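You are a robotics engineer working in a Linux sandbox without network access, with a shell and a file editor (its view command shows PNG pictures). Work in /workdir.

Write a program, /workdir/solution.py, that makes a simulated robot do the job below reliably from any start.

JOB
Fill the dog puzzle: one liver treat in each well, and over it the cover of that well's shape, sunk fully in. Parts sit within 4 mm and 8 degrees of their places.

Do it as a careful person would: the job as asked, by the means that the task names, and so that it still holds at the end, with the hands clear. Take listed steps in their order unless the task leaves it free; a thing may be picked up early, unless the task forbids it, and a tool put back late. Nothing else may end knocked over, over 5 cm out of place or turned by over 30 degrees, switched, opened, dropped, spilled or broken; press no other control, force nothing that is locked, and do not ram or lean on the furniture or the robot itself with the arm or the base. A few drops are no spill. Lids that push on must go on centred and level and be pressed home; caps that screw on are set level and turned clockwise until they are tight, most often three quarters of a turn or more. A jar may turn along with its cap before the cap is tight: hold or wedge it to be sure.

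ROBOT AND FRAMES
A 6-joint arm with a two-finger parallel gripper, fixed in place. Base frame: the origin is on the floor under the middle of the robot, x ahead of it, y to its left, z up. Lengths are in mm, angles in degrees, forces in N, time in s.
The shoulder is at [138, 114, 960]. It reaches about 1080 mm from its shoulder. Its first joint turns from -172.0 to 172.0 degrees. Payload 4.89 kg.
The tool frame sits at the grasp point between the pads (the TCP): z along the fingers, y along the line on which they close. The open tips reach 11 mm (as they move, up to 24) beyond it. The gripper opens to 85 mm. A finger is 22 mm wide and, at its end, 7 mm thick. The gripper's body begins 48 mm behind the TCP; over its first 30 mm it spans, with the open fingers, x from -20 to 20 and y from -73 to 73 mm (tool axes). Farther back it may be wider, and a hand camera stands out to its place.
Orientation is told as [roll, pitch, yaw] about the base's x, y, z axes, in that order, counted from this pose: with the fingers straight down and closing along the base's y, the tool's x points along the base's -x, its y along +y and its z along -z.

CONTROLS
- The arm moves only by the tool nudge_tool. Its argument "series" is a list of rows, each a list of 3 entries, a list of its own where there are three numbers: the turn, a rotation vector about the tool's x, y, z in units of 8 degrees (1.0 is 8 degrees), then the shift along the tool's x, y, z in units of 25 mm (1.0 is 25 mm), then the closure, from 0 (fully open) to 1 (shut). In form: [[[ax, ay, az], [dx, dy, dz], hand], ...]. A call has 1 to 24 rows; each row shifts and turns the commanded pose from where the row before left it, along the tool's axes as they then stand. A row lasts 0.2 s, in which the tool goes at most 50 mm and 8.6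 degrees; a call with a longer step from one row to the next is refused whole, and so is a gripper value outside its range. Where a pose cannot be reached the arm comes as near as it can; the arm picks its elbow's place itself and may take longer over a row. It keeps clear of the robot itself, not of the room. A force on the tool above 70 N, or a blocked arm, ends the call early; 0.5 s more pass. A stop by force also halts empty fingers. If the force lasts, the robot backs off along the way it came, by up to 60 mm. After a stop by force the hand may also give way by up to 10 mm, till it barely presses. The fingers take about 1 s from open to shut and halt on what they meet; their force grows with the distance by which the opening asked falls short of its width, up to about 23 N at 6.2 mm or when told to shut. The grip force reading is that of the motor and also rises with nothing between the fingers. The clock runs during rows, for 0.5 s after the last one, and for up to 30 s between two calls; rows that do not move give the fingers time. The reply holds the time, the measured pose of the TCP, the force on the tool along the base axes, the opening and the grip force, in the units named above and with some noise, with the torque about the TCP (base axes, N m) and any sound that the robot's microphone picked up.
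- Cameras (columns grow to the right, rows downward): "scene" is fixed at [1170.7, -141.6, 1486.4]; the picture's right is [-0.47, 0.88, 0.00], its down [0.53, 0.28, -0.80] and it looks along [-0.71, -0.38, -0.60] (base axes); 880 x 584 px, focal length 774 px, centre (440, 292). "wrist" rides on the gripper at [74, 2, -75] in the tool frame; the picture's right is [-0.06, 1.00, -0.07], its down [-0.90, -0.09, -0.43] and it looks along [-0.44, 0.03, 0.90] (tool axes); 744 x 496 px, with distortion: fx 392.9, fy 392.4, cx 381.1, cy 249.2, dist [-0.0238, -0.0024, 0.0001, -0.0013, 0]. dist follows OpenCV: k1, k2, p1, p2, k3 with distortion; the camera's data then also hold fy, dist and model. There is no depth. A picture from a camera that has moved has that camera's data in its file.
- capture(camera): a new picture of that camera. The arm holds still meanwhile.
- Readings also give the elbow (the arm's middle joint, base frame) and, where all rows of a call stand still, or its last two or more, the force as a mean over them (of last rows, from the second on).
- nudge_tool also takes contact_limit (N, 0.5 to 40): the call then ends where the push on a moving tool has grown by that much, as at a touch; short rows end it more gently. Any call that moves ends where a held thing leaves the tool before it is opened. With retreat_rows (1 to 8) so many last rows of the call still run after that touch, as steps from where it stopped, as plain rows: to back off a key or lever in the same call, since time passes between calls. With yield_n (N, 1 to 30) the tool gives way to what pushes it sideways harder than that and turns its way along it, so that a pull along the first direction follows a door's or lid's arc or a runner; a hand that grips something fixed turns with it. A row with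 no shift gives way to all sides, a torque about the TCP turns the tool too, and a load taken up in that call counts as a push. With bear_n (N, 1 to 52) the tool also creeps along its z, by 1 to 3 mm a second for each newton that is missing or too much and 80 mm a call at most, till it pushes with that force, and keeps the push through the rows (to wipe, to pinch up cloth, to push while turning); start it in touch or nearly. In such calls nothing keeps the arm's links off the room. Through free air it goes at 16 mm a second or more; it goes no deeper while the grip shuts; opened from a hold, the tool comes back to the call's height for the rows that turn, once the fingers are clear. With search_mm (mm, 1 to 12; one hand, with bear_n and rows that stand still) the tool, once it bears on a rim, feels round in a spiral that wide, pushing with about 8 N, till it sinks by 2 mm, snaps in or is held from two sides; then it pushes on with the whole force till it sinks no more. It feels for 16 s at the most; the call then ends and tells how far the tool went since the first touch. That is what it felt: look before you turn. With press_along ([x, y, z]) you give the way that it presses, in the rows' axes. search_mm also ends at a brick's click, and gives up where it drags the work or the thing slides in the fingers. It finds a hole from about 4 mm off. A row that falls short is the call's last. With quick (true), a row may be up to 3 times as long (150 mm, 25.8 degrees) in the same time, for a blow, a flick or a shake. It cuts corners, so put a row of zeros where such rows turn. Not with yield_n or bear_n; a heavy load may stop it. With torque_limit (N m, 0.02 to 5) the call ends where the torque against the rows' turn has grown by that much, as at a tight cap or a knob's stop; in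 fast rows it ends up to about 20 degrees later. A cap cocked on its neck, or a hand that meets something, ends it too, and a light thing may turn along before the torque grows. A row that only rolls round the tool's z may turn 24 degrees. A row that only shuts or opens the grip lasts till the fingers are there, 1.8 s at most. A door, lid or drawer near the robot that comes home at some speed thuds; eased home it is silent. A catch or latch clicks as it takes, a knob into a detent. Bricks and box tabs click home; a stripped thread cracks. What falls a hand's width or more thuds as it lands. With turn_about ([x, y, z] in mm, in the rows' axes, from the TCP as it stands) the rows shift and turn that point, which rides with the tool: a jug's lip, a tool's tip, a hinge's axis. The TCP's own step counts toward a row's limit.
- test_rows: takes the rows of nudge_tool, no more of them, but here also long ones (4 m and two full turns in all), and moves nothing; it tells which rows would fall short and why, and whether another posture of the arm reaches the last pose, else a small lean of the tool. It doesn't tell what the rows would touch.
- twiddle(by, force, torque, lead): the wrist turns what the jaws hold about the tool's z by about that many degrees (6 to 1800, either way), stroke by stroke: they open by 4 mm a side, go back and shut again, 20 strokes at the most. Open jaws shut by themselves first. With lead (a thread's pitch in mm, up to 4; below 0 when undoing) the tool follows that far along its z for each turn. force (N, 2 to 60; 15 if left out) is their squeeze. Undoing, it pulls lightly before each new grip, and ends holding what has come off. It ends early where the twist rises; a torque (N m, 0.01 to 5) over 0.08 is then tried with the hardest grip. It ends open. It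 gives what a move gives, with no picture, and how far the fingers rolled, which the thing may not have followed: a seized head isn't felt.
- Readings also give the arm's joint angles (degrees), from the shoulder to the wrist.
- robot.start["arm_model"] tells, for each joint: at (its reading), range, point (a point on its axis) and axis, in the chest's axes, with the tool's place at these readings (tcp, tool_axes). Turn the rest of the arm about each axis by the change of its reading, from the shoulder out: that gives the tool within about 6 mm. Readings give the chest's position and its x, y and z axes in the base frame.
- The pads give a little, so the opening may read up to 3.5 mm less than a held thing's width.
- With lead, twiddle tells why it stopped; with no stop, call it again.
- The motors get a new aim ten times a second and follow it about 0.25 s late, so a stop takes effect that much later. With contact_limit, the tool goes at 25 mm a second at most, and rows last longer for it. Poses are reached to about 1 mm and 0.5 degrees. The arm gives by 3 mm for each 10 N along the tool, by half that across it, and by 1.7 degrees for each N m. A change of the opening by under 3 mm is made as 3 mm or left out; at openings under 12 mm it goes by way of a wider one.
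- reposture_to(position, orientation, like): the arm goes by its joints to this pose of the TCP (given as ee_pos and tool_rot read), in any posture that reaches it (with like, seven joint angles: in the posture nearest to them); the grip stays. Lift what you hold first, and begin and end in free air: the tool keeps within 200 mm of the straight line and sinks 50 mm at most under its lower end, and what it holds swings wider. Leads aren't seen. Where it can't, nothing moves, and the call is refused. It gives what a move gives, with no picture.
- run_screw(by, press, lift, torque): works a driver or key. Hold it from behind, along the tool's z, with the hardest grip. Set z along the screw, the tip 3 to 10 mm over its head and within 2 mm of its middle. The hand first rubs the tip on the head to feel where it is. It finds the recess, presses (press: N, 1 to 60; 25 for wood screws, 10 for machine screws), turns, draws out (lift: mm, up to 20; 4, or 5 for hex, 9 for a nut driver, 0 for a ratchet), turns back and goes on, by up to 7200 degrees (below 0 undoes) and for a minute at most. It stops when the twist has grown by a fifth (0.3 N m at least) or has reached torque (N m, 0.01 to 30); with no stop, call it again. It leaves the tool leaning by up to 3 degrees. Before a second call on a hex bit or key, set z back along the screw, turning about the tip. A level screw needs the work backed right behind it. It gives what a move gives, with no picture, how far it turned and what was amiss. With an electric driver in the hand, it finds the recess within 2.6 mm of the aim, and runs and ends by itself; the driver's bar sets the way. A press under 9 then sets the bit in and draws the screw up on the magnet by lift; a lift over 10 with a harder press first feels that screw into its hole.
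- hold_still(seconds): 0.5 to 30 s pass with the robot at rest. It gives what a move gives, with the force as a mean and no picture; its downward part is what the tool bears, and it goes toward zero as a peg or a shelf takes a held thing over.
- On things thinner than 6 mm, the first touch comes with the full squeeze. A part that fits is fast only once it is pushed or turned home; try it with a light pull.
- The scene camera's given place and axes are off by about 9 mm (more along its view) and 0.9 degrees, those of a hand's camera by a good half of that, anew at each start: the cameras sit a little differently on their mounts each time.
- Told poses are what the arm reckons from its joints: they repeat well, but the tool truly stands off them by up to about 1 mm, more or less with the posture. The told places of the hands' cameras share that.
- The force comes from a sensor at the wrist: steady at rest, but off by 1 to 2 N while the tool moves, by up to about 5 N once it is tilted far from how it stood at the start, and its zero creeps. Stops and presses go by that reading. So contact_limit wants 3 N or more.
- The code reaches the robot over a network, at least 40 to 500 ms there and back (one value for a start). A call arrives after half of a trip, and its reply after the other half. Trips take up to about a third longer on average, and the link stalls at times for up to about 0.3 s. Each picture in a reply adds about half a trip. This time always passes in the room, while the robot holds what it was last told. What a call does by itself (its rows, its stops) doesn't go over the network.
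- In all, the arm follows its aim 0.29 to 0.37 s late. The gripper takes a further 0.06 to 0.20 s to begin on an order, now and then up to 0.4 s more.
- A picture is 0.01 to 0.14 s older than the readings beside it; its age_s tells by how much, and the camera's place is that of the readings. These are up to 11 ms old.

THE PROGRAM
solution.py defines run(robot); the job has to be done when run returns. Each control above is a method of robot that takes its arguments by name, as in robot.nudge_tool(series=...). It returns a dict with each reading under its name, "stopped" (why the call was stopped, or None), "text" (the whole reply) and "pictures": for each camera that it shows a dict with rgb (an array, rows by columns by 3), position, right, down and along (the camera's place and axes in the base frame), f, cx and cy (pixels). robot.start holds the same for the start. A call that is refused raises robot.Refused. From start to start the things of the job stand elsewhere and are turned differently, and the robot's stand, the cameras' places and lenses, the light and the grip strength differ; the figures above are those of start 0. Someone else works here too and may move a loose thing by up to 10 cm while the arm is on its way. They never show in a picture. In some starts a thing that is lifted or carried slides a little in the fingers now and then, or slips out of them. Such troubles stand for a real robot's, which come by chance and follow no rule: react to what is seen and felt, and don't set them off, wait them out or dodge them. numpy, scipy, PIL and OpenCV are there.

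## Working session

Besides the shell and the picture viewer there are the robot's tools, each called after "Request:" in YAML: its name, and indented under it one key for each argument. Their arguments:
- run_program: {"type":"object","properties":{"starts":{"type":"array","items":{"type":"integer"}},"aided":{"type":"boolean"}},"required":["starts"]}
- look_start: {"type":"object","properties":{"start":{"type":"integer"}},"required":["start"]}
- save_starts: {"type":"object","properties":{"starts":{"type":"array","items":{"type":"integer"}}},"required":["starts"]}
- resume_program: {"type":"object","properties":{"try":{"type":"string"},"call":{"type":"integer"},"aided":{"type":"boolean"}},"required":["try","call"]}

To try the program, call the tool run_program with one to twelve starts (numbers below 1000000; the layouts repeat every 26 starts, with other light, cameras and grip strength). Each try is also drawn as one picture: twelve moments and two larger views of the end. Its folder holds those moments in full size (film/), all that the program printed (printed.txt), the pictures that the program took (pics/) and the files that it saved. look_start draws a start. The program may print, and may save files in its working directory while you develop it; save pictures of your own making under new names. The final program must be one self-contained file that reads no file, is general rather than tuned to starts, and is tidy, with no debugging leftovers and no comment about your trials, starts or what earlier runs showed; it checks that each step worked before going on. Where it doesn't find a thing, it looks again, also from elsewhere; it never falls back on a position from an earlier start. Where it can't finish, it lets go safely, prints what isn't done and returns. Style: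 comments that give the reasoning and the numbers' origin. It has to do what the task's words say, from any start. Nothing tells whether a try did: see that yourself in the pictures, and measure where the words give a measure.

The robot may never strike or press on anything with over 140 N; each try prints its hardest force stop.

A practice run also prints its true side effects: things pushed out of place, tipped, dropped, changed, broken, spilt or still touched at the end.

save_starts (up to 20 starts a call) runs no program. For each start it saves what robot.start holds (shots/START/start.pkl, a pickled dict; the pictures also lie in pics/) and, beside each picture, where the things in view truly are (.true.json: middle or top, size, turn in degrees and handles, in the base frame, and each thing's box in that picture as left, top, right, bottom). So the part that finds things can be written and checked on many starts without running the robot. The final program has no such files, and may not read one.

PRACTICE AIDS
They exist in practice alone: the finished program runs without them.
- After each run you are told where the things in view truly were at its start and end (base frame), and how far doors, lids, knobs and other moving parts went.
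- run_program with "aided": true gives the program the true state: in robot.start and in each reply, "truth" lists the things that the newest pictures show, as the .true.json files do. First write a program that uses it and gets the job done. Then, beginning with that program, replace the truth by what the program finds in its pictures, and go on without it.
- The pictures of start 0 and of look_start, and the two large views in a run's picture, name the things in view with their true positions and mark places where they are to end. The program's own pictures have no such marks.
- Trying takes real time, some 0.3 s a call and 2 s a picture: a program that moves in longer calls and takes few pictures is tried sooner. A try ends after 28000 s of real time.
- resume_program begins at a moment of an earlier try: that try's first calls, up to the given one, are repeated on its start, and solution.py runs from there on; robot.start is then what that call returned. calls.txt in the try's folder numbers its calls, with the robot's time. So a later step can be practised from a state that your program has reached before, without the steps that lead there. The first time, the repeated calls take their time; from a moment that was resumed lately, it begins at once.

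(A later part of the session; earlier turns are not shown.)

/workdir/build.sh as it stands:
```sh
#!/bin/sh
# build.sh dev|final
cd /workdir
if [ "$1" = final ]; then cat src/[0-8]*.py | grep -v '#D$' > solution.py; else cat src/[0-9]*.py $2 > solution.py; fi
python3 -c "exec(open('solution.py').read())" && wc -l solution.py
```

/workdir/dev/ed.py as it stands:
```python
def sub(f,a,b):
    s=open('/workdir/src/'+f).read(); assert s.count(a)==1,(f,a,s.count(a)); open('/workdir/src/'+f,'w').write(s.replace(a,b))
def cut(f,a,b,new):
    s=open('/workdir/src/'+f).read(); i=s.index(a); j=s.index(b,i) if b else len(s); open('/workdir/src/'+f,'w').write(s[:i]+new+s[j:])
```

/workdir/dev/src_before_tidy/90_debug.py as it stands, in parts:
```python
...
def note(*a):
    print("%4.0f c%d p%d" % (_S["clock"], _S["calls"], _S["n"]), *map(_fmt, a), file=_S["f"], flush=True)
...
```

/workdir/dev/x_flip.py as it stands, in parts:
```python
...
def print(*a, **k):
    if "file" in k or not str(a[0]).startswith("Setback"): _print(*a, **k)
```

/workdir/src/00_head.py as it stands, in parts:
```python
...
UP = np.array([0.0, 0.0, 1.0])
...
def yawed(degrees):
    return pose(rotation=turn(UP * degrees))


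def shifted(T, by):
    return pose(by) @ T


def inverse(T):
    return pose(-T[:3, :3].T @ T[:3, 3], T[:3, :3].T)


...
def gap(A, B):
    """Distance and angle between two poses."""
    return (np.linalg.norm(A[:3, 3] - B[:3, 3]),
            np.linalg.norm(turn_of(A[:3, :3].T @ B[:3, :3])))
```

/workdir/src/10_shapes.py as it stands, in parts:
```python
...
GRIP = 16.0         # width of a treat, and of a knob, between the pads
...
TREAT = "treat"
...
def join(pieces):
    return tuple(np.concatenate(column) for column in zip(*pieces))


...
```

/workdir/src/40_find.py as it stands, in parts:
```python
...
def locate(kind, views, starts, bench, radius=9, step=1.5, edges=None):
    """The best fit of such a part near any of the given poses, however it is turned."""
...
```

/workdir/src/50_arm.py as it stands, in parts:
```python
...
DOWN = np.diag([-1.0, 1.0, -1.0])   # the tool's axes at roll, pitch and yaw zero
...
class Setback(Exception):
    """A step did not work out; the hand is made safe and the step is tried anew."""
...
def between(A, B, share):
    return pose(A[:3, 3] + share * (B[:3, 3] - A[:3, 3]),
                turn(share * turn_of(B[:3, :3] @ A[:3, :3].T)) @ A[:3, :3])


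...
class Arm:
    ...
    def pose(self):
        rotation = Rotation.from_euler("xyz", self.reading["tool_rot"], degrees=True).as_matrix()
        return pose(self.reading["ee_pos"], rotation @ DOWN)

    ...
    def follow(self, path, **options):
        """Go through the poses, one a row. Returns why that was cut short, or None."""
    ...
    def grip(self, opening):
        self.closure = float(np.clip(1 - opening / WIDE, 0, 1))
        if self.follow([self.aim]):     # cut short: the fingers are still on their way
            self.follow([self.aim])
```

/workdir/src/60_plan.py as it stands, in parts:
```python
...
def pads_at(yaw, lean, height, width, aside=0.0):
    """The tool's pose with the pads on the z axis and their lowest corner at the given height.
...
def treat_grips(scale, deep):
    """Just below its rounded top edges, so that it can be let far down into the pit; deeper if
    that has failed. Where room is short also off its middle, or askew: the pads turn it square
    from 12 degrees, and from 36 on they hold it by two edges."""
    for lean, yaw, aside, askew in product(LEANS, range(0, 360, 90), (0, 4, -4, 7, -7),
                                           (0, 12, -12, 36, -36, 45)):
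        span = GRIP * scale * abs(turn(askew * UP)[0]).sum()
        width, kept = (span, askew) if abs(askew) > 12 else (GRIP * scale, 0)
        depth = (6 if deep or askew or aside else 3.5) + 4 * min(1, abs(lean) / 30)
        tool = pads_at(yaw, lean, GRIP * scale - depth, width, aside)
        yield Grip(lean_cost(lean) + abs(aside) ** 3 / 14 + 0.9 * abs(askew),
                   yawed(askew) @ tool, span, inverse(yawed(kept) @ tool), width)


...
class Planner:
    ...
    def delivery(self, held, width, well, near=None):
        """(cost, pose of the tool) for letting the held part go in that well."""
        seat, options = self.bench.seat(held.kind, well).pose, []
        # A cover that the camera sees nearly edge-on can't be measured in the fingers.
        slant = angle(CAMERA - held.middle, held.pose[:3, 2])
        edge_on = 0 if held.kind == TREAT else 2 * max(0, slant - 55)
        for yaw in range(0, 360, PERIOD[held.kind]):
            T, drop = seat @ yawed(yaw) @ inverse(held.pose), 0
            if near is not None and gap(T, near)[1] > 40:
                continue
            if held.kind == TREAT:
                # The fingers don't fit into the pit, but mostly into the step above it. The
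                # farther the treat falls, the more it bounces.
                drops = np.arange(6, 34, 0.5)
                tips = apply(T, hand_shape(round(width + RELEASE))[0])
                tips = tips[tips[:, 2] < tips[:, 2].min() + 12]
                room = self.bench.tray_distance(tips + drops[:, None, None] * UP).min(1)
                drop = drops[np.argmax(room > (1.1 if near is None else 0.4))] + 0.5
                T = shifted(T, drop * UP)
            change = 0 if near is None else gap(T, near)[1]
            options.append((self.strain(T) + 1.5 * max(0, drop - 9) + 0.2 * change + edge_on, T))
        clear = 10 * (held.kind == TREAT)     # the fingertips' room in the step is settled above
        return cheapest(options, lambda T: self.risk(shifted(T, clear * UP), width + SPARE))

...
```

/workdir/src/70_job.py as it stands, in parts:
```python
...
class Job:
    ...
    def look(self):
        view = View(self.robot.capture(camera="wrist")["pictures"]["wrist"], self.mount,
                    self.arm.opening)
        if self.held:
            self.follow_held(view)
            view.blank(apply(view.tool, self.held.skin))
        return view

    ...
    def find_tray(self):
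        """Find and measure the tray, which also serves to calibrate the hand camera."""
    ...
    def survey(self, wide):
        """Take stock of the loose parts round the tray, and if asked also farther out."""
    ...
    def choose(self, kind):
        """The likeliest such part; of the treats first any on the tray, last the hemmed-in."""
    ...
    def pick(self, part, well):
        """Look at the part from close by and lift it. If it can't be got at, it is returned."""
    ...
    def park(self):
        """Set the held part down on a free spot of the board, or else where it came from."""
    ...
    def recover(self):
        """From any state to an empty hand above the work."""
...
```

```bash
cd /workdir/dev && cat > t_drops2.py <<'E'
import glob,re,numpy as np
np.set_printoptions(suppress=True,linewidth=200,precision=2)
num=lambda s:[float(x) for x in re.findall(r'-?\d+\.?\d*',s)]
D=[]
for f in sorted(glob.glob('/workdir/runs/0[23]*/log.txt')):
    r=f.split('/')[-2]
    if r<'024': continue
    s={}
    for l in open(f):
        w=l.split()
        if len(w)<5: continue
        s[w[3]]=' '.join(w[4:])
        if w[3]=='result' and 'TRUE' in l:
            res=num(s['result']); dr=num(s['drop']); sh=num(s['shut']); g=num(s['grip']); dl=num(s['deliver']); h=num(s['held'].split('TRUE')[1]) if 'TRUE' in s['held'] else [0]*7; op=num(s['open'])
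            if res[4]>45 or h[4]>45: continue
            D.append([int(r[:3]),dr[2],np.hypot(dr[0],dr[1]),h[4],sh[1],g[1],dl[-1],op[0],sh[0],abs(h[3]),np.hypot(res[0],res[1]),max(abs(res[3]),res[4])])
D=np.array(D); bad=D[:,-1]>8; print(len(D),bad.mean())
for i,n in enumerate('run drop off tilt force width lean open shut heldyaw scatter'.split()):
    o=np.argsort(D[:,i],kind='stable'); print(n.ljust(8),*['%5.1f: %2d%% m%.0f |'%(np.median(D[k,i]),100*bad[k].mean(),np.median(D[k,-1])) for k in np.array_split(o,5)])
E
python3 t_drops2.py; cat x_drop2.py
```

```text
235 0.16595744680851063
run       24.0: 14% m1 |  28.0: 12% m2 |  29.0: 25% m2 |  31.0: 14% m2 |  34.0: 14% m1 |
drop       8.1: 14% m1 |   8.9: 19% m2 |   9.7: 14% m1 |  10.7:  8% m2 |  12.0: 25% m3 |
off        0.1: 17% m1 |   0.3: 14% m2 |   0.4: 17% m2 |   0.6: 17% m2 |   0.8: 17% m2 |
tilt       0.0: 12% m2 |   0.0: 17% m2 |   0.0: 25% m2 |   0.0: 10% m1 |   1.0: 17% m2 |
force      3.2: 25% m3 |   3.8: 19% m2 |   4.4: 17% m1 |   5.4: 14% m2 |   8.0:  6% m1 |
width     14.9: 17% m2 |  15.0: 27% m3 |  15.3: 14% m2 |  16.0: 14% m1 |  17.1:  8% m1 |
lean       0.0: 19% m2 |   0.0: 21% m2 |   0.1: 10% m2 |   6.0: 10% m1 |  12.0: 21% m2 |
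open       1.7: 10% m1 |   2.0: 12% m1 |   2.1: 14% m2 |   2.3: 21% m2 |   2.4: 23% m2 |
shut      -0.9:  6% m1 |  -0.7: 19% m2 |  -0.6: 19% m2 |  -0.4: 14% m2 |  -0.3: 23% m2 |
heldyaw    0.0: 12% m1 |   0.0: 12% m2 |   0.0: 27% m2 |   0.0: 10% m1 |   0.0: 19% m2 |
scatter    0.4: 17% m1 |   0.8: 10% m2 |   1.1: 12% m2 |   1.5: 19% m2 |   2.0: 23% m2 |

CASES = [(5, 10.5, 0, 0, 1.5), (2.5, 7.5, 0, 0, 1.5), (2, 6.2, 0, 0, 1.5), (2.5, 4.5, 0, 0, 1.5), (2.5, 7.5, 0, 0, 8), (4, 8, 12, 0, 1.5), (4, 8, 0, 5, 1.5)]
def _run(robot):
    job = Job(robot); job.find_tray(); job.survey(False)
    bench, arm = job.bench, job.arm; s = bench.scale; w = GRIP * s
    part = job.choose(TREAT); job.pick(part, "round"); job.park(); part = bench.loose.pop()
    job.look()
    def see(P):
        t = min((t for t in arm.reading["truth"] if t["name"] == "liver treat"), key=lambda t: np.linalg.norm(t["centre"] - P[:3, 3]))
        return pose([*t["centre"][:2], P[2, 3]]) @ yawed(t["yaw"]), t["tilt"]
    P = part.pose.copy(); P[2, 3] = bench.board_top; arm.grip(w + 8); P, t0 = see(P); H = P.copy()
    for rep in range(20):
        for i, (overlap, h, ty, tx, g) in enumerate(CASES):
            try:
                goal = min((P @ pads_at(y, 0, w - overlap, w) for y in range(0, 360, 90)), key=lambda T: gap(T, H @ pads_at(0, 0, 0, w) if rep + i else arm.aim)[1])
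                if rep + i == 0: H = pose(P[:3, 3], goal[:3, :3] @ DOWN)
                arm.move(shifted(goal, 12 * UP)); arm.move(goal); arm.grip(w - 2.3); o = arm.opening - w
                D = pose((h + w / 2) * UP) @ H @ pose(rotation=turn([tx, ty, 0])) @ pose(-w / 2 * UP)
                arm.move(D @ pads_at(0, 0, w - overlap, w)); Q0, t1 = see(H); arm.grip(w + g)
                if g < 8: arm.grip(w + 8)
                P, t = see(H); E = inverse(Q0) @ P
                note("X", i, (np.degrees(np.arctan2(E[1, 0], E[0, 0])) + 45) % 90 - 45, *(H[:3, :2].T @ (P - Q0)[:3, 3]), o, t1, t)
            except Setback as e:
                note("SETBACK", i, str(e)); arm.grip(w + 8); arm.move(shifted(goal, 30 * UP)); P, t = see(P)
    _S["keep"] = []
```

```bash
cd /workdir && for r in runs/021_*; do echo $r; awk '$4=="X"{a[$5]=a[$5]" "sprintf("%.0f",$6)} END{for(k=0;k<7;k++) print k,a[k]}' $r/log.txt; tail -1 $r/log.txt; done; python3 - <<'E'
import re
exec(open('/workdir/dev/t_drops2.py').read().split('for i,n in')[0])
print(np.histogram(D[:,-1],[0,1,2,3,5,7,9,12,16,25,46]))
for lo,hi in((0,5.5),(5.5,99)):
  for a,b in ((0,15.4),(15.4,20)):
    k=(D[:,4]>=lo)&(D[:,4]<hi)&(D[:,5]>=a)&(D[:,5]<b); print(lo,a,k.sum(),bad[k].mean())
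E
```

```text
runs/021_start33
0  2 -1 -3 -1 -2 -1 8 15 17 -1 0 0 30 -2 4 -1 -17 3 0 41
1  3 -4 0 -1 0 6 0 24 -29 1 -2 6 -5 -15 -31 -34 30 -1 -3 15
2  0 -2 17 1 0 0 0 8 3 -4 -2 -2 -29 19 34 17 4 1 -1 13
3  -2 0 1 -1 -5 1 0 -42 35 -4 1 0 -4 43 -23 -8 -9 -1 -4 10
4  1 0 2 -4 0 4 0 -2 -38 2 0 1 -30 -13 -43 40 14 0 0 19
5  -1 -3 -3 11 -1 22 -11 -8 -1 35 2 -9 -9 -6 -9 -11 -6 2 -9
6  -12 2 -5 11 1 20 -9 -5 0 1 0 -6 -6 -8 -6 -14 -0 -1 -8 -7
1269 c861 p16 END 1052.93 23.82
235 0.16595744680851063
(array([47, 60, 39, 27,  9, 14, 15, 10, 11,  3]), array([ 0,  1,  2,  3,  5,  7,  9, 12, 16, 25, 46]))
0 0 91 0.25274725274725274
0 15.4 74 0.13513513513513514
5.5 0 39 0.10256410256410256
5.5 15.4 31 0.06451612903225806
```

```bash
cd /workdir && awk '$4=="X" && $5<5{printf "%s%.0f(%s,%s,%s) ", ($5==0?"\n":""), $6,$9,$10,$11}' runs/021_start33/log.txt | sed 's/0,/,/g'
```

```text
2(-0.74,,0) 3(-0.74,,0) 0(-0.74,,0) -2(-0.74,,0) 1(-0.74,,0) 
-1(-0.74,,0) -4(-0.74,1,0) -2(-0.74,,0) 0(-0.74,,0) 0(-0.74,,0) 
-3(-0.74,,0) 0(-0.74,,0) 17(-0.74,,0) 1(-0.74,,0) 2(-0.74,,0) 
-1(-0.74,,0) -1(-0.74,1,0) 1(-0.74,1,0) -1(-0.74,,0) -4(-0.74,,0) 
-2(-0.74,1,0) 0(-0.74,,0) 0(-0.74,,0) -5(-0.74,,0) 0(-0.74,,0) 
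-1(-0.74,,0) 6(-0.74,,0) 0(-0.74,,0) 1(-0.74,,0) 4(-0.74,,0) 
8(-0.74,,0) 0(-0.74,,0) 0(-0.74,1,0) 0(-0.74,,0) 0(-0.74,,57) 
15(-0.74,9,90) 24(-0.74,9,90) 8(-0.74,9,90) -42(-0.74,9,90) -2(-0.74,9,90) 
17(-0.74,9,90) -29(-0.74,9,90) 3(-0.74,92,90) 35(-0.74,9,90) -38(-0.74,9,90) 
-1(-0.74,9,90) 1(-0.74,9,90) -4(-0.74,91,90) -4(-0.74,9,90) 2(-0.74,9,90) 
0(-0.74,9,90) -2(-0.74,9,90) -2(-0.74,9,90) 1(-0.74,9,90) 0(-0.74,9,90) 
0(-0.74,9,90) 6(-0.74,9,90) -2(-0.74,9,90) 0(-0.74,9,90) 1(-0.74,9,90) 
30(-0.74,9,90) -5(-0.74,9,90) -29(-0.74,9,90) -4(-0.74,9,90) -30(-0.74,91,90) 
-2(-0.74,9,90) -15(-0.74,9,90) 19(-0.74,91,90) 43(-0.74,9,90) -13(-0.74,9,90) 
4(-0.74,9,90) -31(-0.74,9,90) 34(-0.74,9,90) -23(-0.74,9,90) -43(-0.74,9,90) 
-1(-0.74,9,90) -34(-0.74,9,90) 17(-0.74,91,90) -8(-0.74,9,90) 40(-0.74,9,90) 
-17(-0.74,9,90) 30(-0.74,9,90) 4(-0.74,9,90) -9(-0.74,9,90) 14(-0.74,9,90) 
3(-0.74,9,90) -1(-0.74,9,90) 1(-0.74,9,90) -1(-0.74,91,90) 0(-0.74,9,90) 
0(-0.74,9,90) -3(-0.74,9,90) -1(-0.74,9,90) -4(-0.74,9,90) 0(-0.74,9,90) 
41(-0.74,9,90) 15(-0.74,9,90) 13(-0.74,9,90) 10(-0.74,9,90) 19(3.26,9,90) 
```

```bash
cd /workdir && cat > dev/x_drop3.py <<'E'

CASES = [(1.4, 1.5, 9), (2.3, 1.5, 9), (1.4, 8, 9), (2.3, 8, 9), (2.4, 0.7, 9), (3.0, 0.1, 9)]
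def keep(*a, **k): pass
def _run(robot):
    job = Job(robot); job.find_tray(); job.survey(False)
    bench, arm = job.bench, job.arm; s = bench.scale; w = GRIP * s
    n = 0
    for again in range(12):
        try:
            job.recover()
            part = job.choose(TREAT); job.pick(part, "round"); job.park(); part = bench.loose.pop()
            H = pose([*part.pose[:2, 3], bench.board_top], (arm.aim[:3, :3] @ DOWN)); H = pose(H[:3, 3]) @ yawed(np.degrees(np.arctan2(H[1, 0], H[0, 0])))
            def move(goal):
                start = arm.aim; k = int(max(np.divide(gap(start, goal), (20, 7)))) + 2
                if arm.follow([between(start, goal, min(1, (j + 1) / k)) for j in range(k + 1)]): raise Setback("stop")
            def see():
                move(H @ pads_at(0, 0, w + 55, w)); f = locate(TREAT, [job.look()], [H], bench, radius=15)
                if f.match < 0.55: raise Setback("lost")
                return pose([*f.pose[:2, 3], bench.board_top], f.pose[:3, :3])
            P = see()
            while n < 34 * len(CASES):
                i = n % len(CASES); q, g, h = CASES[i]; n += 1
                goal = min((P @ pads_at(y, 0, w - 3.7, w) for y in range(0, 360, 90)), key=lambda T: gap(T, arm.aim)[1])
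                arm.closure = 1 - (w + 8) / 85
                move(shifted(goal, 12 * UP)); move(goal); arm.grip(w - q); F = arm.reading["gripper_force"]
                move(H @ pads_at(0, 0, w - 3.7 + h, w)); Q = arm.pose @ inverse(pads_at(0, 0, w - 3.7, w)); F2 = arm.reading["gripper_force"]
                arm.grip(w + g); o = arm.opening - w
                if g < 1: arm.grip(w + 8)
                P = see(); E = inverse(Q) @ P
                note("X", i, (np.degrees(np.arctan2(E[1, 0], E[0, 0])) + 45) % 90 - 45, *E[:3, 3], F, F2, o, *E[:2, 2] * 57.3)
            return
        except Setback as e:
            note("SETBACK", n, str(e)); job.held = None; job.surveyed = False; arm.grip(w + 8)
E
./build.sh dev dev/x_drop3.py
```

```text
1937 solution.py
```

Request:
run_program:
  starts: [1019,1023,1021]
  aided: true

```text
start 1019: the program ran to its end; ended at 2004 s after 1452 calls; force stops 0; side effects: none; picture: runs/035_start1019/film.png
truly, at the start (base frame, mm): dog puzzle middle [328.0, -823.0, 786.0], turned 167.0 degrees; liver treat middle [462.0, -691.0, 766.0], turned 101.0 degrees; liver treat middle [346.0, -671.0, 766.0], turned 7.0 degrees; liver treat middle [387.0, -722.0, 778.0], turned -111.0 degrees; liver treat middle [235.0, -686.0, 778.0], turned 134.0 degrees; liver treat middle [206.0, -741.0, 778.0], turned -138.0 degrees; liver treat middle [256.0, -635.0, 766.0], turned -59.0 degrees; bone cover middle [137.0, -661.0, 785.0], turned -21.0 degrees; heart cover middle [88.0, -750.0, 785.0], turned -102.0 degrees; house cover middle [76.0, -898.0, 780.0], turned -53.0 degrees; square cover middle [527.0, -940.0, 785.0], turned -28.0 degrees; round cover middle [566.0, -786.0, 785.0], turned 71.0 degrees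; hexagon cover middle [594.0, -697.0, 772.0], turned 91.0 degrees
truly, at the end (base frame, mm): dog puzzle middle [328.0, -823.0, 786.0], turned 167.0 degrees; liver treat middle [462.0, -691.0, 766.0], turned 101.0 degrees; liver treat middle [346.0, -671.0, 766.0], turned 7.0 degrees; liver treat middle [494.0, -754.0, 778.0], turned -109.0 degrees; liver treat middle [165.0, -749.0, 777.0], turned -104.0 degrees; bone cover middle [137.0, -661.0, 785.0], turned -21.0 degrees; heart cover middle [88.0, -748.0, 785.0], turned -101.0 degrees; square cover middle [527.0, -940.0, 785.0], turned -28.0 degrees; round cover middle [566.0, -786.0, 785.0], turned 71.0 degrees; hexagon cover middle [594.0, -697.0, 772.0], turned 91.0 degrees; treat board middle [334.0, -805.0, 764.0], turned 169.0 degrees; glass water bottle middle [701.0, -967.0, 904.0], turned -46.0 degrees; wire bail middle [701.0, -967.0, 1044.0], turned to 0.0 degrees (shut 0.0, open 115.0); bottle stopper middle [701.0, -967.0, 1050.0], turned -46.0 degrees; beach stone middle [520.0, -1112.0, 908.0], turned -59.0 degrees; glass globe vase middle [582.0, -1113.0, 878.0], turned -132.0 degrees
truly, parts that move: wire bail turns from 0 (shut) to 115 (open) degrees: 0 at the start, 0 to 0 on the way, 0 at the end
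pick(part, "round"); job.park(); part = bench.loose.pop()
                                                       ~~~~~~~~^^
  File "solution.py", line 1697, in park
    goal = self.plan.parking(held)
  File "solution.py", line 1283, in parking
    options, skin, spot = [], held.skin, self.free_spot()
                              ^^^^^^^^^
AttributeError: 'NoneType' object has no attribute 'skin'

start 1023: the program ran to its end; ended at 2152 s after 1540 calls; force stops 0; side effects: none; picture: runs/035_start1023/film.png
truly, at the start (base frame, mm): dog puzzle middle [602.0, -616.0, 796.0], turned 174.0 degrees; liver treat middle [811.0, -537.0, 788.0], turned -180.0 degrees; liver treat middle [852.0, -639.0, 788.0], turned 71.0 degrees; liver treat middle [344.0, -582.0, 776.0], turned -46.0 degrees; liver treat middle [339.0, -629.0, 776.0], turned 120.0 degrees; liver treat middle [386.0, -637.0, 788.0], turned 169.0 degrees; liver treat middle [516.0, -467.0, 788.0], turned -142.0 degrees; bone cover middle [425.0, -417.0, 782.0], turned 154.0 degrees; heart cover middle [893.0, -527.0, 782.0], turned -53.0 degrees; house cover middle [418.0, -698.0, 795.0], turned -125.0 degrees; square cover middle [441.0, -572.0, 795.0], turned -141.0 degrees; round cover middle [844.0, -705.0, 795.0], turned 141.0 degrees; hexagon cover middle [732.0, -422.0, 782.0], turned -151.0 degrees; orange half middle [242.0, -643.0, 794.0], turned -103.0 degrees; orange half middle [179.0, -627.0, 794.0], turned -104.0 degrees; treat board middle [618.0, -589.0, 774.0], turned -179.0 degrees
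truly, at the end (base frame, mm): dog puzzle middle [602.0, -616.0, 796.0], turned 174.0 degrees; liver treat middle [811.0, -537.0, 788.0], turned -180.0 degrees; liver treat middle [852.0, -639.0, 788.0], turned 71.0 degrees; liver treat middle [344.0, -582.0, 776.0], turned -46.0 degrees; liver treat middle [339.0, -629.0, 776.0], turned 120.0 degrees; liver treat middle [433.0, -497.0, 788.0], turned -11.0 degrees; liver treat middle [516.0, -467.0, 788.0], turned -142.0 degrees; bone cover middle [425.0, -417.0, 782.0], turned 154.0 degrees; heart cover middle [893.0, -527.0, 782.0], turned -53.0 degrees; house cover middle [418.0, -698.0, 795.0], turned -125.0 degrees; square cover middle [448.0, -648.0, 795.0], turned -136.0 degrees; round cover middle [844.0, -705.0, 795.0], turned 141.0 degrees; hexagon cover middle [732.0, -422.0, 782.0], turned -151.0 degrees; treat board middle [618.0, -589.0, 774.0], turned -179.0 degrees; orange half middle [242.0, -643.0, 794.0], turned -103.0 degrees; fruit plate middle [206.0, -653.0, 778.0], turned -104.0 degrees
truly, parts that move: wire bail turns from 0 (shut) to 115 (open) degrees: 0 at the start, 0 to 0 on the way, 0 at the end

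start 1021: the program ran to its end; ended at 1952 s after 1260 calls; force stops 0; side effects: none; picture: runs/035_start1021/film.png
truly, at the start (base frame, mm): dog puzzle middle [565.0, -552.0, 788.0], turned -174.0 degrees; liver treat middle [805.0, -513.0, 780.0], turned 95.0 degrees; liver treat middle [434.0, -461.0, 780.0], turned 22.0 degrees; liver treat middle [553.0, -419.0, 780.0], turned -97.0 degrees; liver treat middle [494.0, -396.0, 767.0], turned 176.0 degrees; liver treat middle [386.0, -606.0, 780.0], turned -95.0 degrees; liver treat middle [334.0, -574.0, 780.0], turned 160.0 degrees; bone cover middle [368.0, -405.0, 782.0], turned 150.0 degrees; heart cover middle [796.0, -434.0, 786.0], turned 20.0 degrees; house cover middle [478.0, -713.0, 774.0], turned -118.0 degrees; square cover middle [782.0, -655.0, 786.0], turned -74.0 degrees; round cover middle [396.0, -537.0, 786.0], turned -158.0 degrees; hexagon cover middle [766.0, -346.0, 774.0], turned 85.0 degrees
truly, at the end (base frame, mm): dog puzzle middle [565.0, -552.0, 788.0], turned -174.0 degrees; liver treat middle [734.0, -478.0, 780.0], turned -8.0 degrees; liver treat middle [745.0, -552.0, 780.0], turned 33.0 degrees; liver treat middle [382.0, -478.0, 779.0], turned -93.0 degrees; liver treat middle [494.0, -396.0, 767.0], turned 176.0 degrees; liver treat middle [386.0, -624.0, 780.0], turned 171.0 degrees; liver treat middle [355.0, -481.0, 780.0], turned 164.0 degrees; bone cover middle [368.0, -405.0, 782.0], turned 150.0 degrees; heart cover middle [796.0, -434.0, 786.0], turned 20.0 degrees; house cover middle [478.0, -713.0, 774.0], turned -118.0 degrees; square cover middle [782.0, -655.0, 786.0], turned -74.0 degrees; round cover middle [396.0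, -537.0, 786.0], turned -158.0 degrees; hexagon cover middle [766.0, -346.0, 774.0], turned 85.0 degrees; orange half middle [185.0, -616.0, 786.0], turned -61.0 degrees; orange half middle [186.0, -550.0, 786.0], turned -61.0 degrees; treat board middle [576.0, -540.0, 766.0], turned -178.0 degrees
truly, parts that move: wire bail turns from 0 (shut) to 115 (open) degrees: 0 at the start, 0 to 0 on the way, 0 at the end
```

```bash
cd /workdir && cat > dev/t_x3.py <<'E'
import glob,sys,numpy as np
np.set_printoptions(suppress=True,linewidth=200,precision=2)
A=[]
for f in sorted(glob.glob('/workdir/runs/%s_*/log.txt'%sys.argv[1])):
    L=[l.split() for l in open(f)]
    D=np.array([[float(x) for x in l[4:]] for l in L if len(l)>4 and l[3]=='X']); ok=(D[:,6]>0.8)&(D[:,4]<-2)
    print(f,len(D),ok.sum(),[' '.join(l[4:7]) for l in L if len(l)>4 and l[3]=='SETBACK']); D=D[ok]; A.append(D)
    print('   ',*['%d/%d'%((abs(D[D[:,0]==i,1])>8).sum(),(D[:,0]==i).sum()) for i in np.unique(D[:,0])])
D=np.vstack(A)
for i in np.unique(D[:,0]):
    d=D[D[:,0]==i]; r=np.hypot(d[:,2],d[:,3])
    print(int(i),len(d),'yaw>8 %.2f'%(abs(d[:,1])>8).mean(),'yaw pct',np.percentile(abs(d[:,1]),[50,75,90]),'scatter',np.percentile(r,[50,75,90]),'>3.5 %.2f'%(r>3.5).mean(),'xy sd',d[:,2:4].std(0),'F',np.median(d[:,6]),'open',np.median(d[:,7]),'h',np.median(d[:,4]))
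t=np.hypot(D[:,8],D[:,9])
for n,v in (('tilt',t),('height',-D[:,4])):
    o=np.argsort(v); print(n,*['%.2f: %d%% r%.1f |'%(np.median(v[k]),100*(abs(D[k,1])>8).mean(),np.median(np.hypot(D[k,2],D[k,3]))) for k in np.array_split(o,6)])
E
python3 dev/t_x3.py 035
```

```text
/workdir/runs/035_start1019/log.txt 152 101 ['0 stopped in', '6 stop', '9 stop', '13 stop', '13 stopped in', '31 lost', '157 stop']
    0/5 0/18 0/5 0/23 0/25 1/25
/workdir/runs/035_start1021/log.txt 92 67 ['4 stop', '16 lost', '19 stop', '33 lost', '50 stop', '57 lost', '64 stop', '84 lost', '90 lost', '95 lost', '95 stopped in', '103 lost']
    0/6 1/12 0/6 1/13 1/15 0/15
/workdir/runs/035_start1023/log.txt 204 204 []
    0/34 1/34 2/34 2/34 2/34 0/34
0 45 yaw>8 0.00 yaw pct [1.83 3.3  6.69] scatter [1.71 2.92 3.78] >3.5 0.16 xy sd [1.85 1.71] F 2.8 open 2.53 h -8.96
1 64 yaw>8 0.03 yaw pct [1.26 2.71 4.25] scatter [1.22 2.33 3.33] >3.5 0.08 xy sd [1.58 1.4 ] F 4.1 open 2.13 h -8.975000000000001
2 45 yaw>8 0.04 yaw pct [1.63 2.42 4.15] scatter [0.89 2.62 4.94] >3.5 0.18 xy sd [3.61 2.64] F 2.8 open 8.53 h -8.96
3 70 yaw>8 0.04 yaw pct [1.21 2.29 4.51] scatter [1.1  2.46 4.67] >3.5 0.19 xy sd [1.88 3.37] F 3.8499999999999996 open 8.13 h -8.96
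4 74 yaw>8 0.04 yaw pct [1.48 2.64 4.82] scatter [1.42 3.07 4.46] >3.5 0.19 xy sd [1.72 2.4 ] F 4.25 open -0.435 h -8.82
5 74 yaw>8 0.01 yaw pct [1.1  2.73 3.83] scatter [1.36 2.62 4.26] >3.5 0.18 xy sd [2.52 3.15] F 4.5 open -0.635 h -8.88
tilt 0.10: 6% r1.1 | 0.10: 0% r0.8 | 0.14: 4% r1.4 | 0.20: 1% r1.6 | 0.22: 0% r1.3 | 0.32: 4% r1.8 |
height 8.48: 1% r1.3 | 8.70: 6% r1.2 | 8.86: 1% r1.4 | 8.97: 0% r0.9 | 9.08: 3% r1.6 | 9.35: 4% r1.7 |
```

```bash
cd /workdir && python3 - <<'E'
import sys; sys.argv=['','035']
import io,contextlib
with contextlib.redirect_stdout(io.StringIO()): exec(open('/workdir/dev/t_x3.py').read())
for D in A:
    r=np.hypot(D[:,2],D[:,3]); print(len(D),'mean',D[:,2:4].mean(0),'r pct',np.percentile(r,[25,50,75,90]),'>3.5 %.2f'%(r>3.5).mean(),'corr',np.corrcoef(np.clip(D[:,[2,3,8,9]],-5,5).T)[:2,2:].ravel(),'tilt mean',D[:,8:10].mean(0))
    print('  dirs',np.histogram(np.degrees(np.arctan2(D[r>2,3],D[r>2,2]))%90,np.arange(0,91,15))[0], 'lag1',np.corrcoef(np.minimum(r[1:],5),np.minimum(r[:-1],5))[0,1])
D=A[2]; o=np.argsort(-D[:,4]); r=np.hypot(D[:,2],D[:,3])
print(*['%.2f:%.1f'%(-np.median(D[k,4]),np.mean(np.minimum(r[k],6))) for k in np.array_split(o,14)])
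E
python3 - <<'E'
s=open('/workdir/dev/x_drop3.py').read()
s=s.replace("CASES = [(1.4, 1.5, 9), (2.3, 1.5, 9), (1.4, 8, 9), (2.3, 8, 9), (2.4, 0.7, 9), (3.0, 0.1, 9)]","CASES = [(2.7, 5.5), (2.7, 6.5), (3.2, 7.5), (3.7, 9), (3.7, 11)]")
s=s.replace("q, g, h = CASES[i]","q, g = 2.3, 1.5; ov, h = CASES[i]").replace("w - 3.7","w - ov").replace('job.pick(part, "round"); job.park()','job.pick(part, "round")\n            if not job.held: continue\n            job.park()').replace("34 *","30 *")
open('/workdir/dev/x_drop4.py','w').write(s)
E
./build.sh dev dev/x_drop4.py
```

```text
101 mean [ 0.07 -0.46] r pct [0.64 1.06 2.2  3.83] >3.5 0.14 corr [-0.24  0.01  0.07  0.1 ] tilt mean [0.01 0.01]
  dirs [5 2 9 4 2 6] lag1 0.1166158224416804
67 mean [-0.25  0.35] r pct [0.61 1.23 2.91 5.58] >3.5 0.19 corr [ 0.04 -0.18  0.13  0.13] tilt mean [-0.01 -0.  ]
  dirs [6 2 9 7 2 3] lag1 -0.008932529593799724
204 mean [ 0.07 -0.04] r pct [0.59 1.56 2.63 4.09] >3.5 0.16 corr [ 0.02  0.21 -0.05 -0.01] tilt mean [-0.01 -0.01]
  dirs [ 9  4 21 18 13 14] lag1 0.08097610785372406
8.36:1.9 8.56:1.5 8.66:1.1 8.76:1.5 8.78:2.6 8.86:1.6 8.96:2.2 8.96:1.4 9.02:2.0 9.06:1.9 9.16:2.5 9.17:1.7 9.27:2.9 9.51:1.6
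1939 solution.py
```

Request:
run_program:
  starts: [1023,1022,1017]
  aided: true

```text
start 1023: the program ran to its end; ended at 1658 s after 1125 calls; force stops 0; side effects: none; picture: runs/036_start1023/film.png
truly, at the start (base frame, mm): dog puzzle middle [602.0, -616.0, 796.0], turned 174.0 degrees; liver treat middle [811.0, -537.0, 788.0], turned -180.0 degrees; liver treat middle [852.0, -639.0, 788.0], turned 71.0 degrees; liver treat middle [344.0, -582.0, 776.0], turned -46.0 degrees; liver treat middle [339.0, -629.0, 776.0], turned 120.0 degrees; liver treat middle [386.0, -637.0, 788.0], turned 169.0 degrees; liver treat middle [516.0, -467.0, 788.0], turned -142.0 degrees; bone cover middle [425.0, -417.0, 782.0], turned 154.0 degrees; heart cover middle [893.0, -527.0, 782.0], turned -53.0 degrees; house cover middle [418.0, -698.0, 795.0], turned -125.0 degrees; square cover middle [441.0, -572.0, 795.0], turned -141.0 degrees; round cover middle [844.0, -705.0, 795.0], turned 141.0 degrees; hexagon cover middle [732.0, -422.0, 782.0], turned -151.0 degrees; orange half middle [242.0, -643.0, 794.0], turned -103.0 degrees; orange half middle [179.0, -627.0, 794.0], turned -104.0 degrees; treat board middle [618.0, -589.0, 774.0], turned -179.0 degrees
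truly, at the end (base frame, mm): dog puzzle middle [602.0, -616.0, 796.0], turned 174.0 degrees; liver treat middle [731.0, -515.0, 788.0], turned 180.0 degrees; liver treat middle [852.0, -639.0, 788.0], turned 71.0 degrees; liver treat middle [344.0, -582.0, 776.0], turned -46.0 degrees; liver treat middle [339.0, -629.0, 776.0], turned 120.0 degrees; liver treat middle [432.0, -494.0, 788.0], turned 173.0 degrees; liver treat middle [516.0, -467.0, 788.0], turned -142.0 degrees; bone cover middle [425.0, -417.0, 782.0], turned 154.0 degrees; heart cover middle [893.0, -527.0, 782.0], turned -53.0 degrees; house cover middle [418.0, -698.0, 795.0], turned -125.0 degrees; square cover middle [441.0, -572.0, 795.0], turned -141.0 degrees; round cover middle [844.0, -705.0, 795.0], turned 141.0 degrees; hexagon cover middle [732.0, -422.0, 782.0], turned -151.0 degrees; treat board middle [618.0, -589.0, 774.0], turned -179.0 degrees; orange half middle [242.0, -643.0, 794.0], turned -103.0 degrees; fruit plate middle [206.0, -653.0, 778.0], turned -104.0 degrees
truly, parts that move: wire bail turns from 0 (shut) to 115 (open) degrees: 0 at the start, 0 to 0 on the way, 0 at the end

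start 1022: the program ran to its end; ended at 1471 s after 1096 calls; force stops 0; side effects: none; picture: runs/036_start1022/film.png
truly, at the start (base frame, mm): dog puzzle middle [455.0, -706.0, 791.0], turned 168.0 degrees; liver treat middle [639.0, -539.0, 770.0], turned -30.0 degrees; liver treat middle [442.0, -510.0, 770.0], turned -134.0 degrees; liver treat middle [440.0, -574.0, 782.0], turned 81.0 degrees; liver treat middle [395.0, -507.0, 770.0], turned -158.0 degrees; liver treat middle [349.0, -497.0, 770.0], turned 152.0 degrees; liver treat middle [555.0, -529.0, 770.0], turned -91.0 degrees; bone cover middle [288.0, -556.0, 790.0], turned 165.0 degrees; heart cover middle [709.0, -695.0, 790.0], turned -5.0 degrees; house cover middle [225.0, -738.0, 790.0], turned 79.0 degrees; square cover middle [659.0, -751.0, 790.0], turned -142.0 degrees; round cover middle [265.0, -614.0, 790.0], turned 86.0 degrees; hexagon cover middle [722.0, -591.0, 790.0], turned -175.0 degrees; orange half middle [110.0, -626.0, 788.0], turned -92.0 degrees; orange half middle [44.0, -623.0, 788.0], turned -93.0 degrees; fruit plate middle [76.0, -643.0, 772.0], turned -92.0 degrees
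truly, at the end (base frame, mm): dog puzzle middle [455.0, -706.0, 791.0], turned 168.0 degrees; liver treat middle [639.0, -539.0, 770.0], turned -30.0 degrees; liver treat middle [442.0, -510.0, 770.0], turned -134.0 degrees; liver treat middle [635.0, -617.0, 782.0], turned 73.0 degrees; liver treat middle [395.0, -507.0, 770.0], turned -158.0 degrees; liver treat middle [349.0, -497.0, 770.0], turned 152.0 degrees; liver treat middle [555.0, -529.0, 770.0], turned -91.0 degrees; bone cover middle [288.0, -556.0, 790.0], turned 165.0 degrees; heart cover middle [709.0, -695.0, 790.0], turned -5.0 degrees; square cover middle [659.0, -751.0, 790.0], turned -142.0 degrees; hexagon cover middle [722.0, -591.0, 790.0], turned -175.0 degrees; treat board middle [486.0, -668.0, 768.0], turned 170.0 degrees; glass water bottle middle [815.0, -821.0, 921.0], turned -90.0 degrees; wire bail middle [815.0, -821.0, 1074.0], turned to 0.0 degrees (shut 0.0, open 115.0); bottle stopper middle [815.0, -821.0, 1080.0], turned -90.0 degrees; beach stone middle [664.0, -1062.0, 912.0], turned -73.0 degrees
truly, parts that move: wire bail turns from 0 (shut) to 115 (open) degrees: 0 at the start, 0 to 0 on the way, 0 at the end

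start 1017: the program ran to its end; ended at 1452 s after 1095 calls; force stops 0; side effects: none; picture: runs/036_start1017/film.png
truly, at the start (base frame, mm): dog puzzle middle [594.0, -575.0, 788.0], turned -160.0 degrees; liver treat middle [796.0, -467.0, 779.0], turned 153.0 degrees; liver treat middle [525.0, -416.0, 767.0], turned 71.0 degrees; liver treat middle [484.0, -485.0, 779.0], turned -164.0 degrees; liver treat middle [560.0, -462.0, 779.0], turned -111.0 degrees; liver treat middle [613.0, -397.0, 767.0], turned 129.0 degrees; liver treat middle [418.0, -434.0, 767.0], turned -6.0 degrees; bone cover middle [288.0, -494.0, 782.0], turned -99.0 degrees; heart cover middle [715.0, -331.0, 774.0], turned -88.0 degrees; house cover middle [381.0, -669.0, 786.0], turned -112.0 degrees; square cover middle [384.0, -561.0, 786.0], turned -55.0 degrees; round cover middle [824.0, -604.0, 786.0], turned 122.0 degrees; hexagon cover middle [758.0, -425.0, 786.0], turned -79.0 degrees
truly, at the end (base frame, mm): dog puzzle middle [594.0, -575.0, 788.0], turned -160.0 degrees; liver treat middle [796.0, -467.0, 779.0], turned 153.0 degrees; liver treat middle [525.0, -416.0, 767.0], turned 71.0 degrees; liver treat middle [425.0, -495.0, 779.0], turned 109.0 degrees; liver treat middle [560.0, -462.0, 779.0], turned -111.0 degrees; liver treat middle [613.0, -397.0, 767.0], turned 129.0 degrees; liver treat middle [418.0, -434.0, 767.0], turned -6.0 degrees; bone cover middle [286.0, -493.0, 781.0], turned -97.0 degrees; heart cover middle [715.0, -331.0, 774.0], turned -88.0 degrees; house cover middle [381.0, -669.0, 786.0], turned -112.0 degrees; square cover middle [384.0, -561.0, 786.0], turned -55.0 degrees; round cover middle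 [824.0, -604.0, 786.0], turned 122.0 degrees; hexagon cover middle [758.0, -425.0, 786.0], turned -79.0 degrees; treat board middle [575.0, -542.0, 765.0], turned -168.0 degrees; orange half middle [223.0, -664.0, 785.0], turned -67.0 degrees; fruit plate middle [200.0, -694.0, 769.0], turned -67.0 degrees
truly, parts that move: wire bail turns from 0 (shut) to 115 (open) degrees: 0 at the start, 0 to 0 on the way, 0 at the end
```

```bash
cd /workdir; python3 dev/t_x3.py 036
```

```text
/workdir/runs/036_start1017/log.txt 150 143 []
    0/28 1/25 1/30 1/30 2/30
/workdir/runs/036_start1022/log.txt 150 148 []
    2/30 2/28 1/30 0/30 3/30
/workdir/runs/036_start1023/log.txt 149 149 ['90 lost']
    2/30 0/30 0/30 2/30 1/29
0 88 yaw>8 0.05 yaw pct [0.86 1.73 3.4 ] scatter [0.9  1.64 2.22] >3.5 0.01 xy sd [0.97 0.93] F 4.9 open 2.12 h -5.42
1 83 yaw>8 0.04 yaw pct [1.39 2.28 4.25] scatter [1.05 1.68 2.55] >3.5 0.06 xy sd [1.2  1.42] F 4.9 open 2.12 h -6.49
2 90 yaw>8 0.02 yaw pct [0.96 2.24 3.87] scatter [1.5  2.07 2.79] >3.5 0.04 xy sd [1.28 1.47] F 4.85 open 2.12 h -7.5
3 90 yaw>8 0.03 yaw pct [1.1  2.31 4.34] scatter [1.57 2.63 3.63] >3.5 0.11 xy sd [1.67 2.86] F 4.8 open 2.12 h -8.91
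4 89 yaw>8 0.07 yaw pct [1.18 3.36 5.26] scatter [1.5  2.82 4.05] >3.5 0.15 xy sd [2.74 1.6 ] F 4.8 open 2.12 h -10.89
tilt 0.00: 1% r0.9 | 0.10: 2% r0.9 | 0.14: 5% r1.2 | 0.14: 4% r1.4 | 0.22: 5% r1.1 | 0.32: 5% r1.6 |
height 5.37: 5% r0.9 | 6.31: 1% r0.9 | 7.15: 4% r1.3 | 7.92: 2% r1.5 | 9.02: 2% r1.5 | 10.96: 8% r1.6 |
```

```bash
cd /workdir && python3 - <<'E'
exec(open('dev/ed.py').read())
sub('60_plan.py','(6 if deep or askew or aside else 3.5) + 4 * min(1, abs(lean) / 30)','(6 if deep or askew or aside else 3) + 4.2 * min(1, abs(lean) / 30)')
sub('60_plan.py','''                # The fingers don't fit into the pit, but mostly into the step above it. The
                # farther the treat falls, the more it bounces.
''','''                # The fingers don't fit into the pit, but mostly into the step above it. They go
                # down till they all but touch: the farther the treat falls, the more it bounces.
''')
sub('60_plan.py','(1.1 if near is None else 0.4))] + 0.5','(1.1 if near is None else 0.4))] - 0.4')
sub('60_plan.py','1.5 * max(0, drop - 9)','1.5 * max(0, drop - 8)')
E
./build.sh dev
```

```text
1904 solution.py
```

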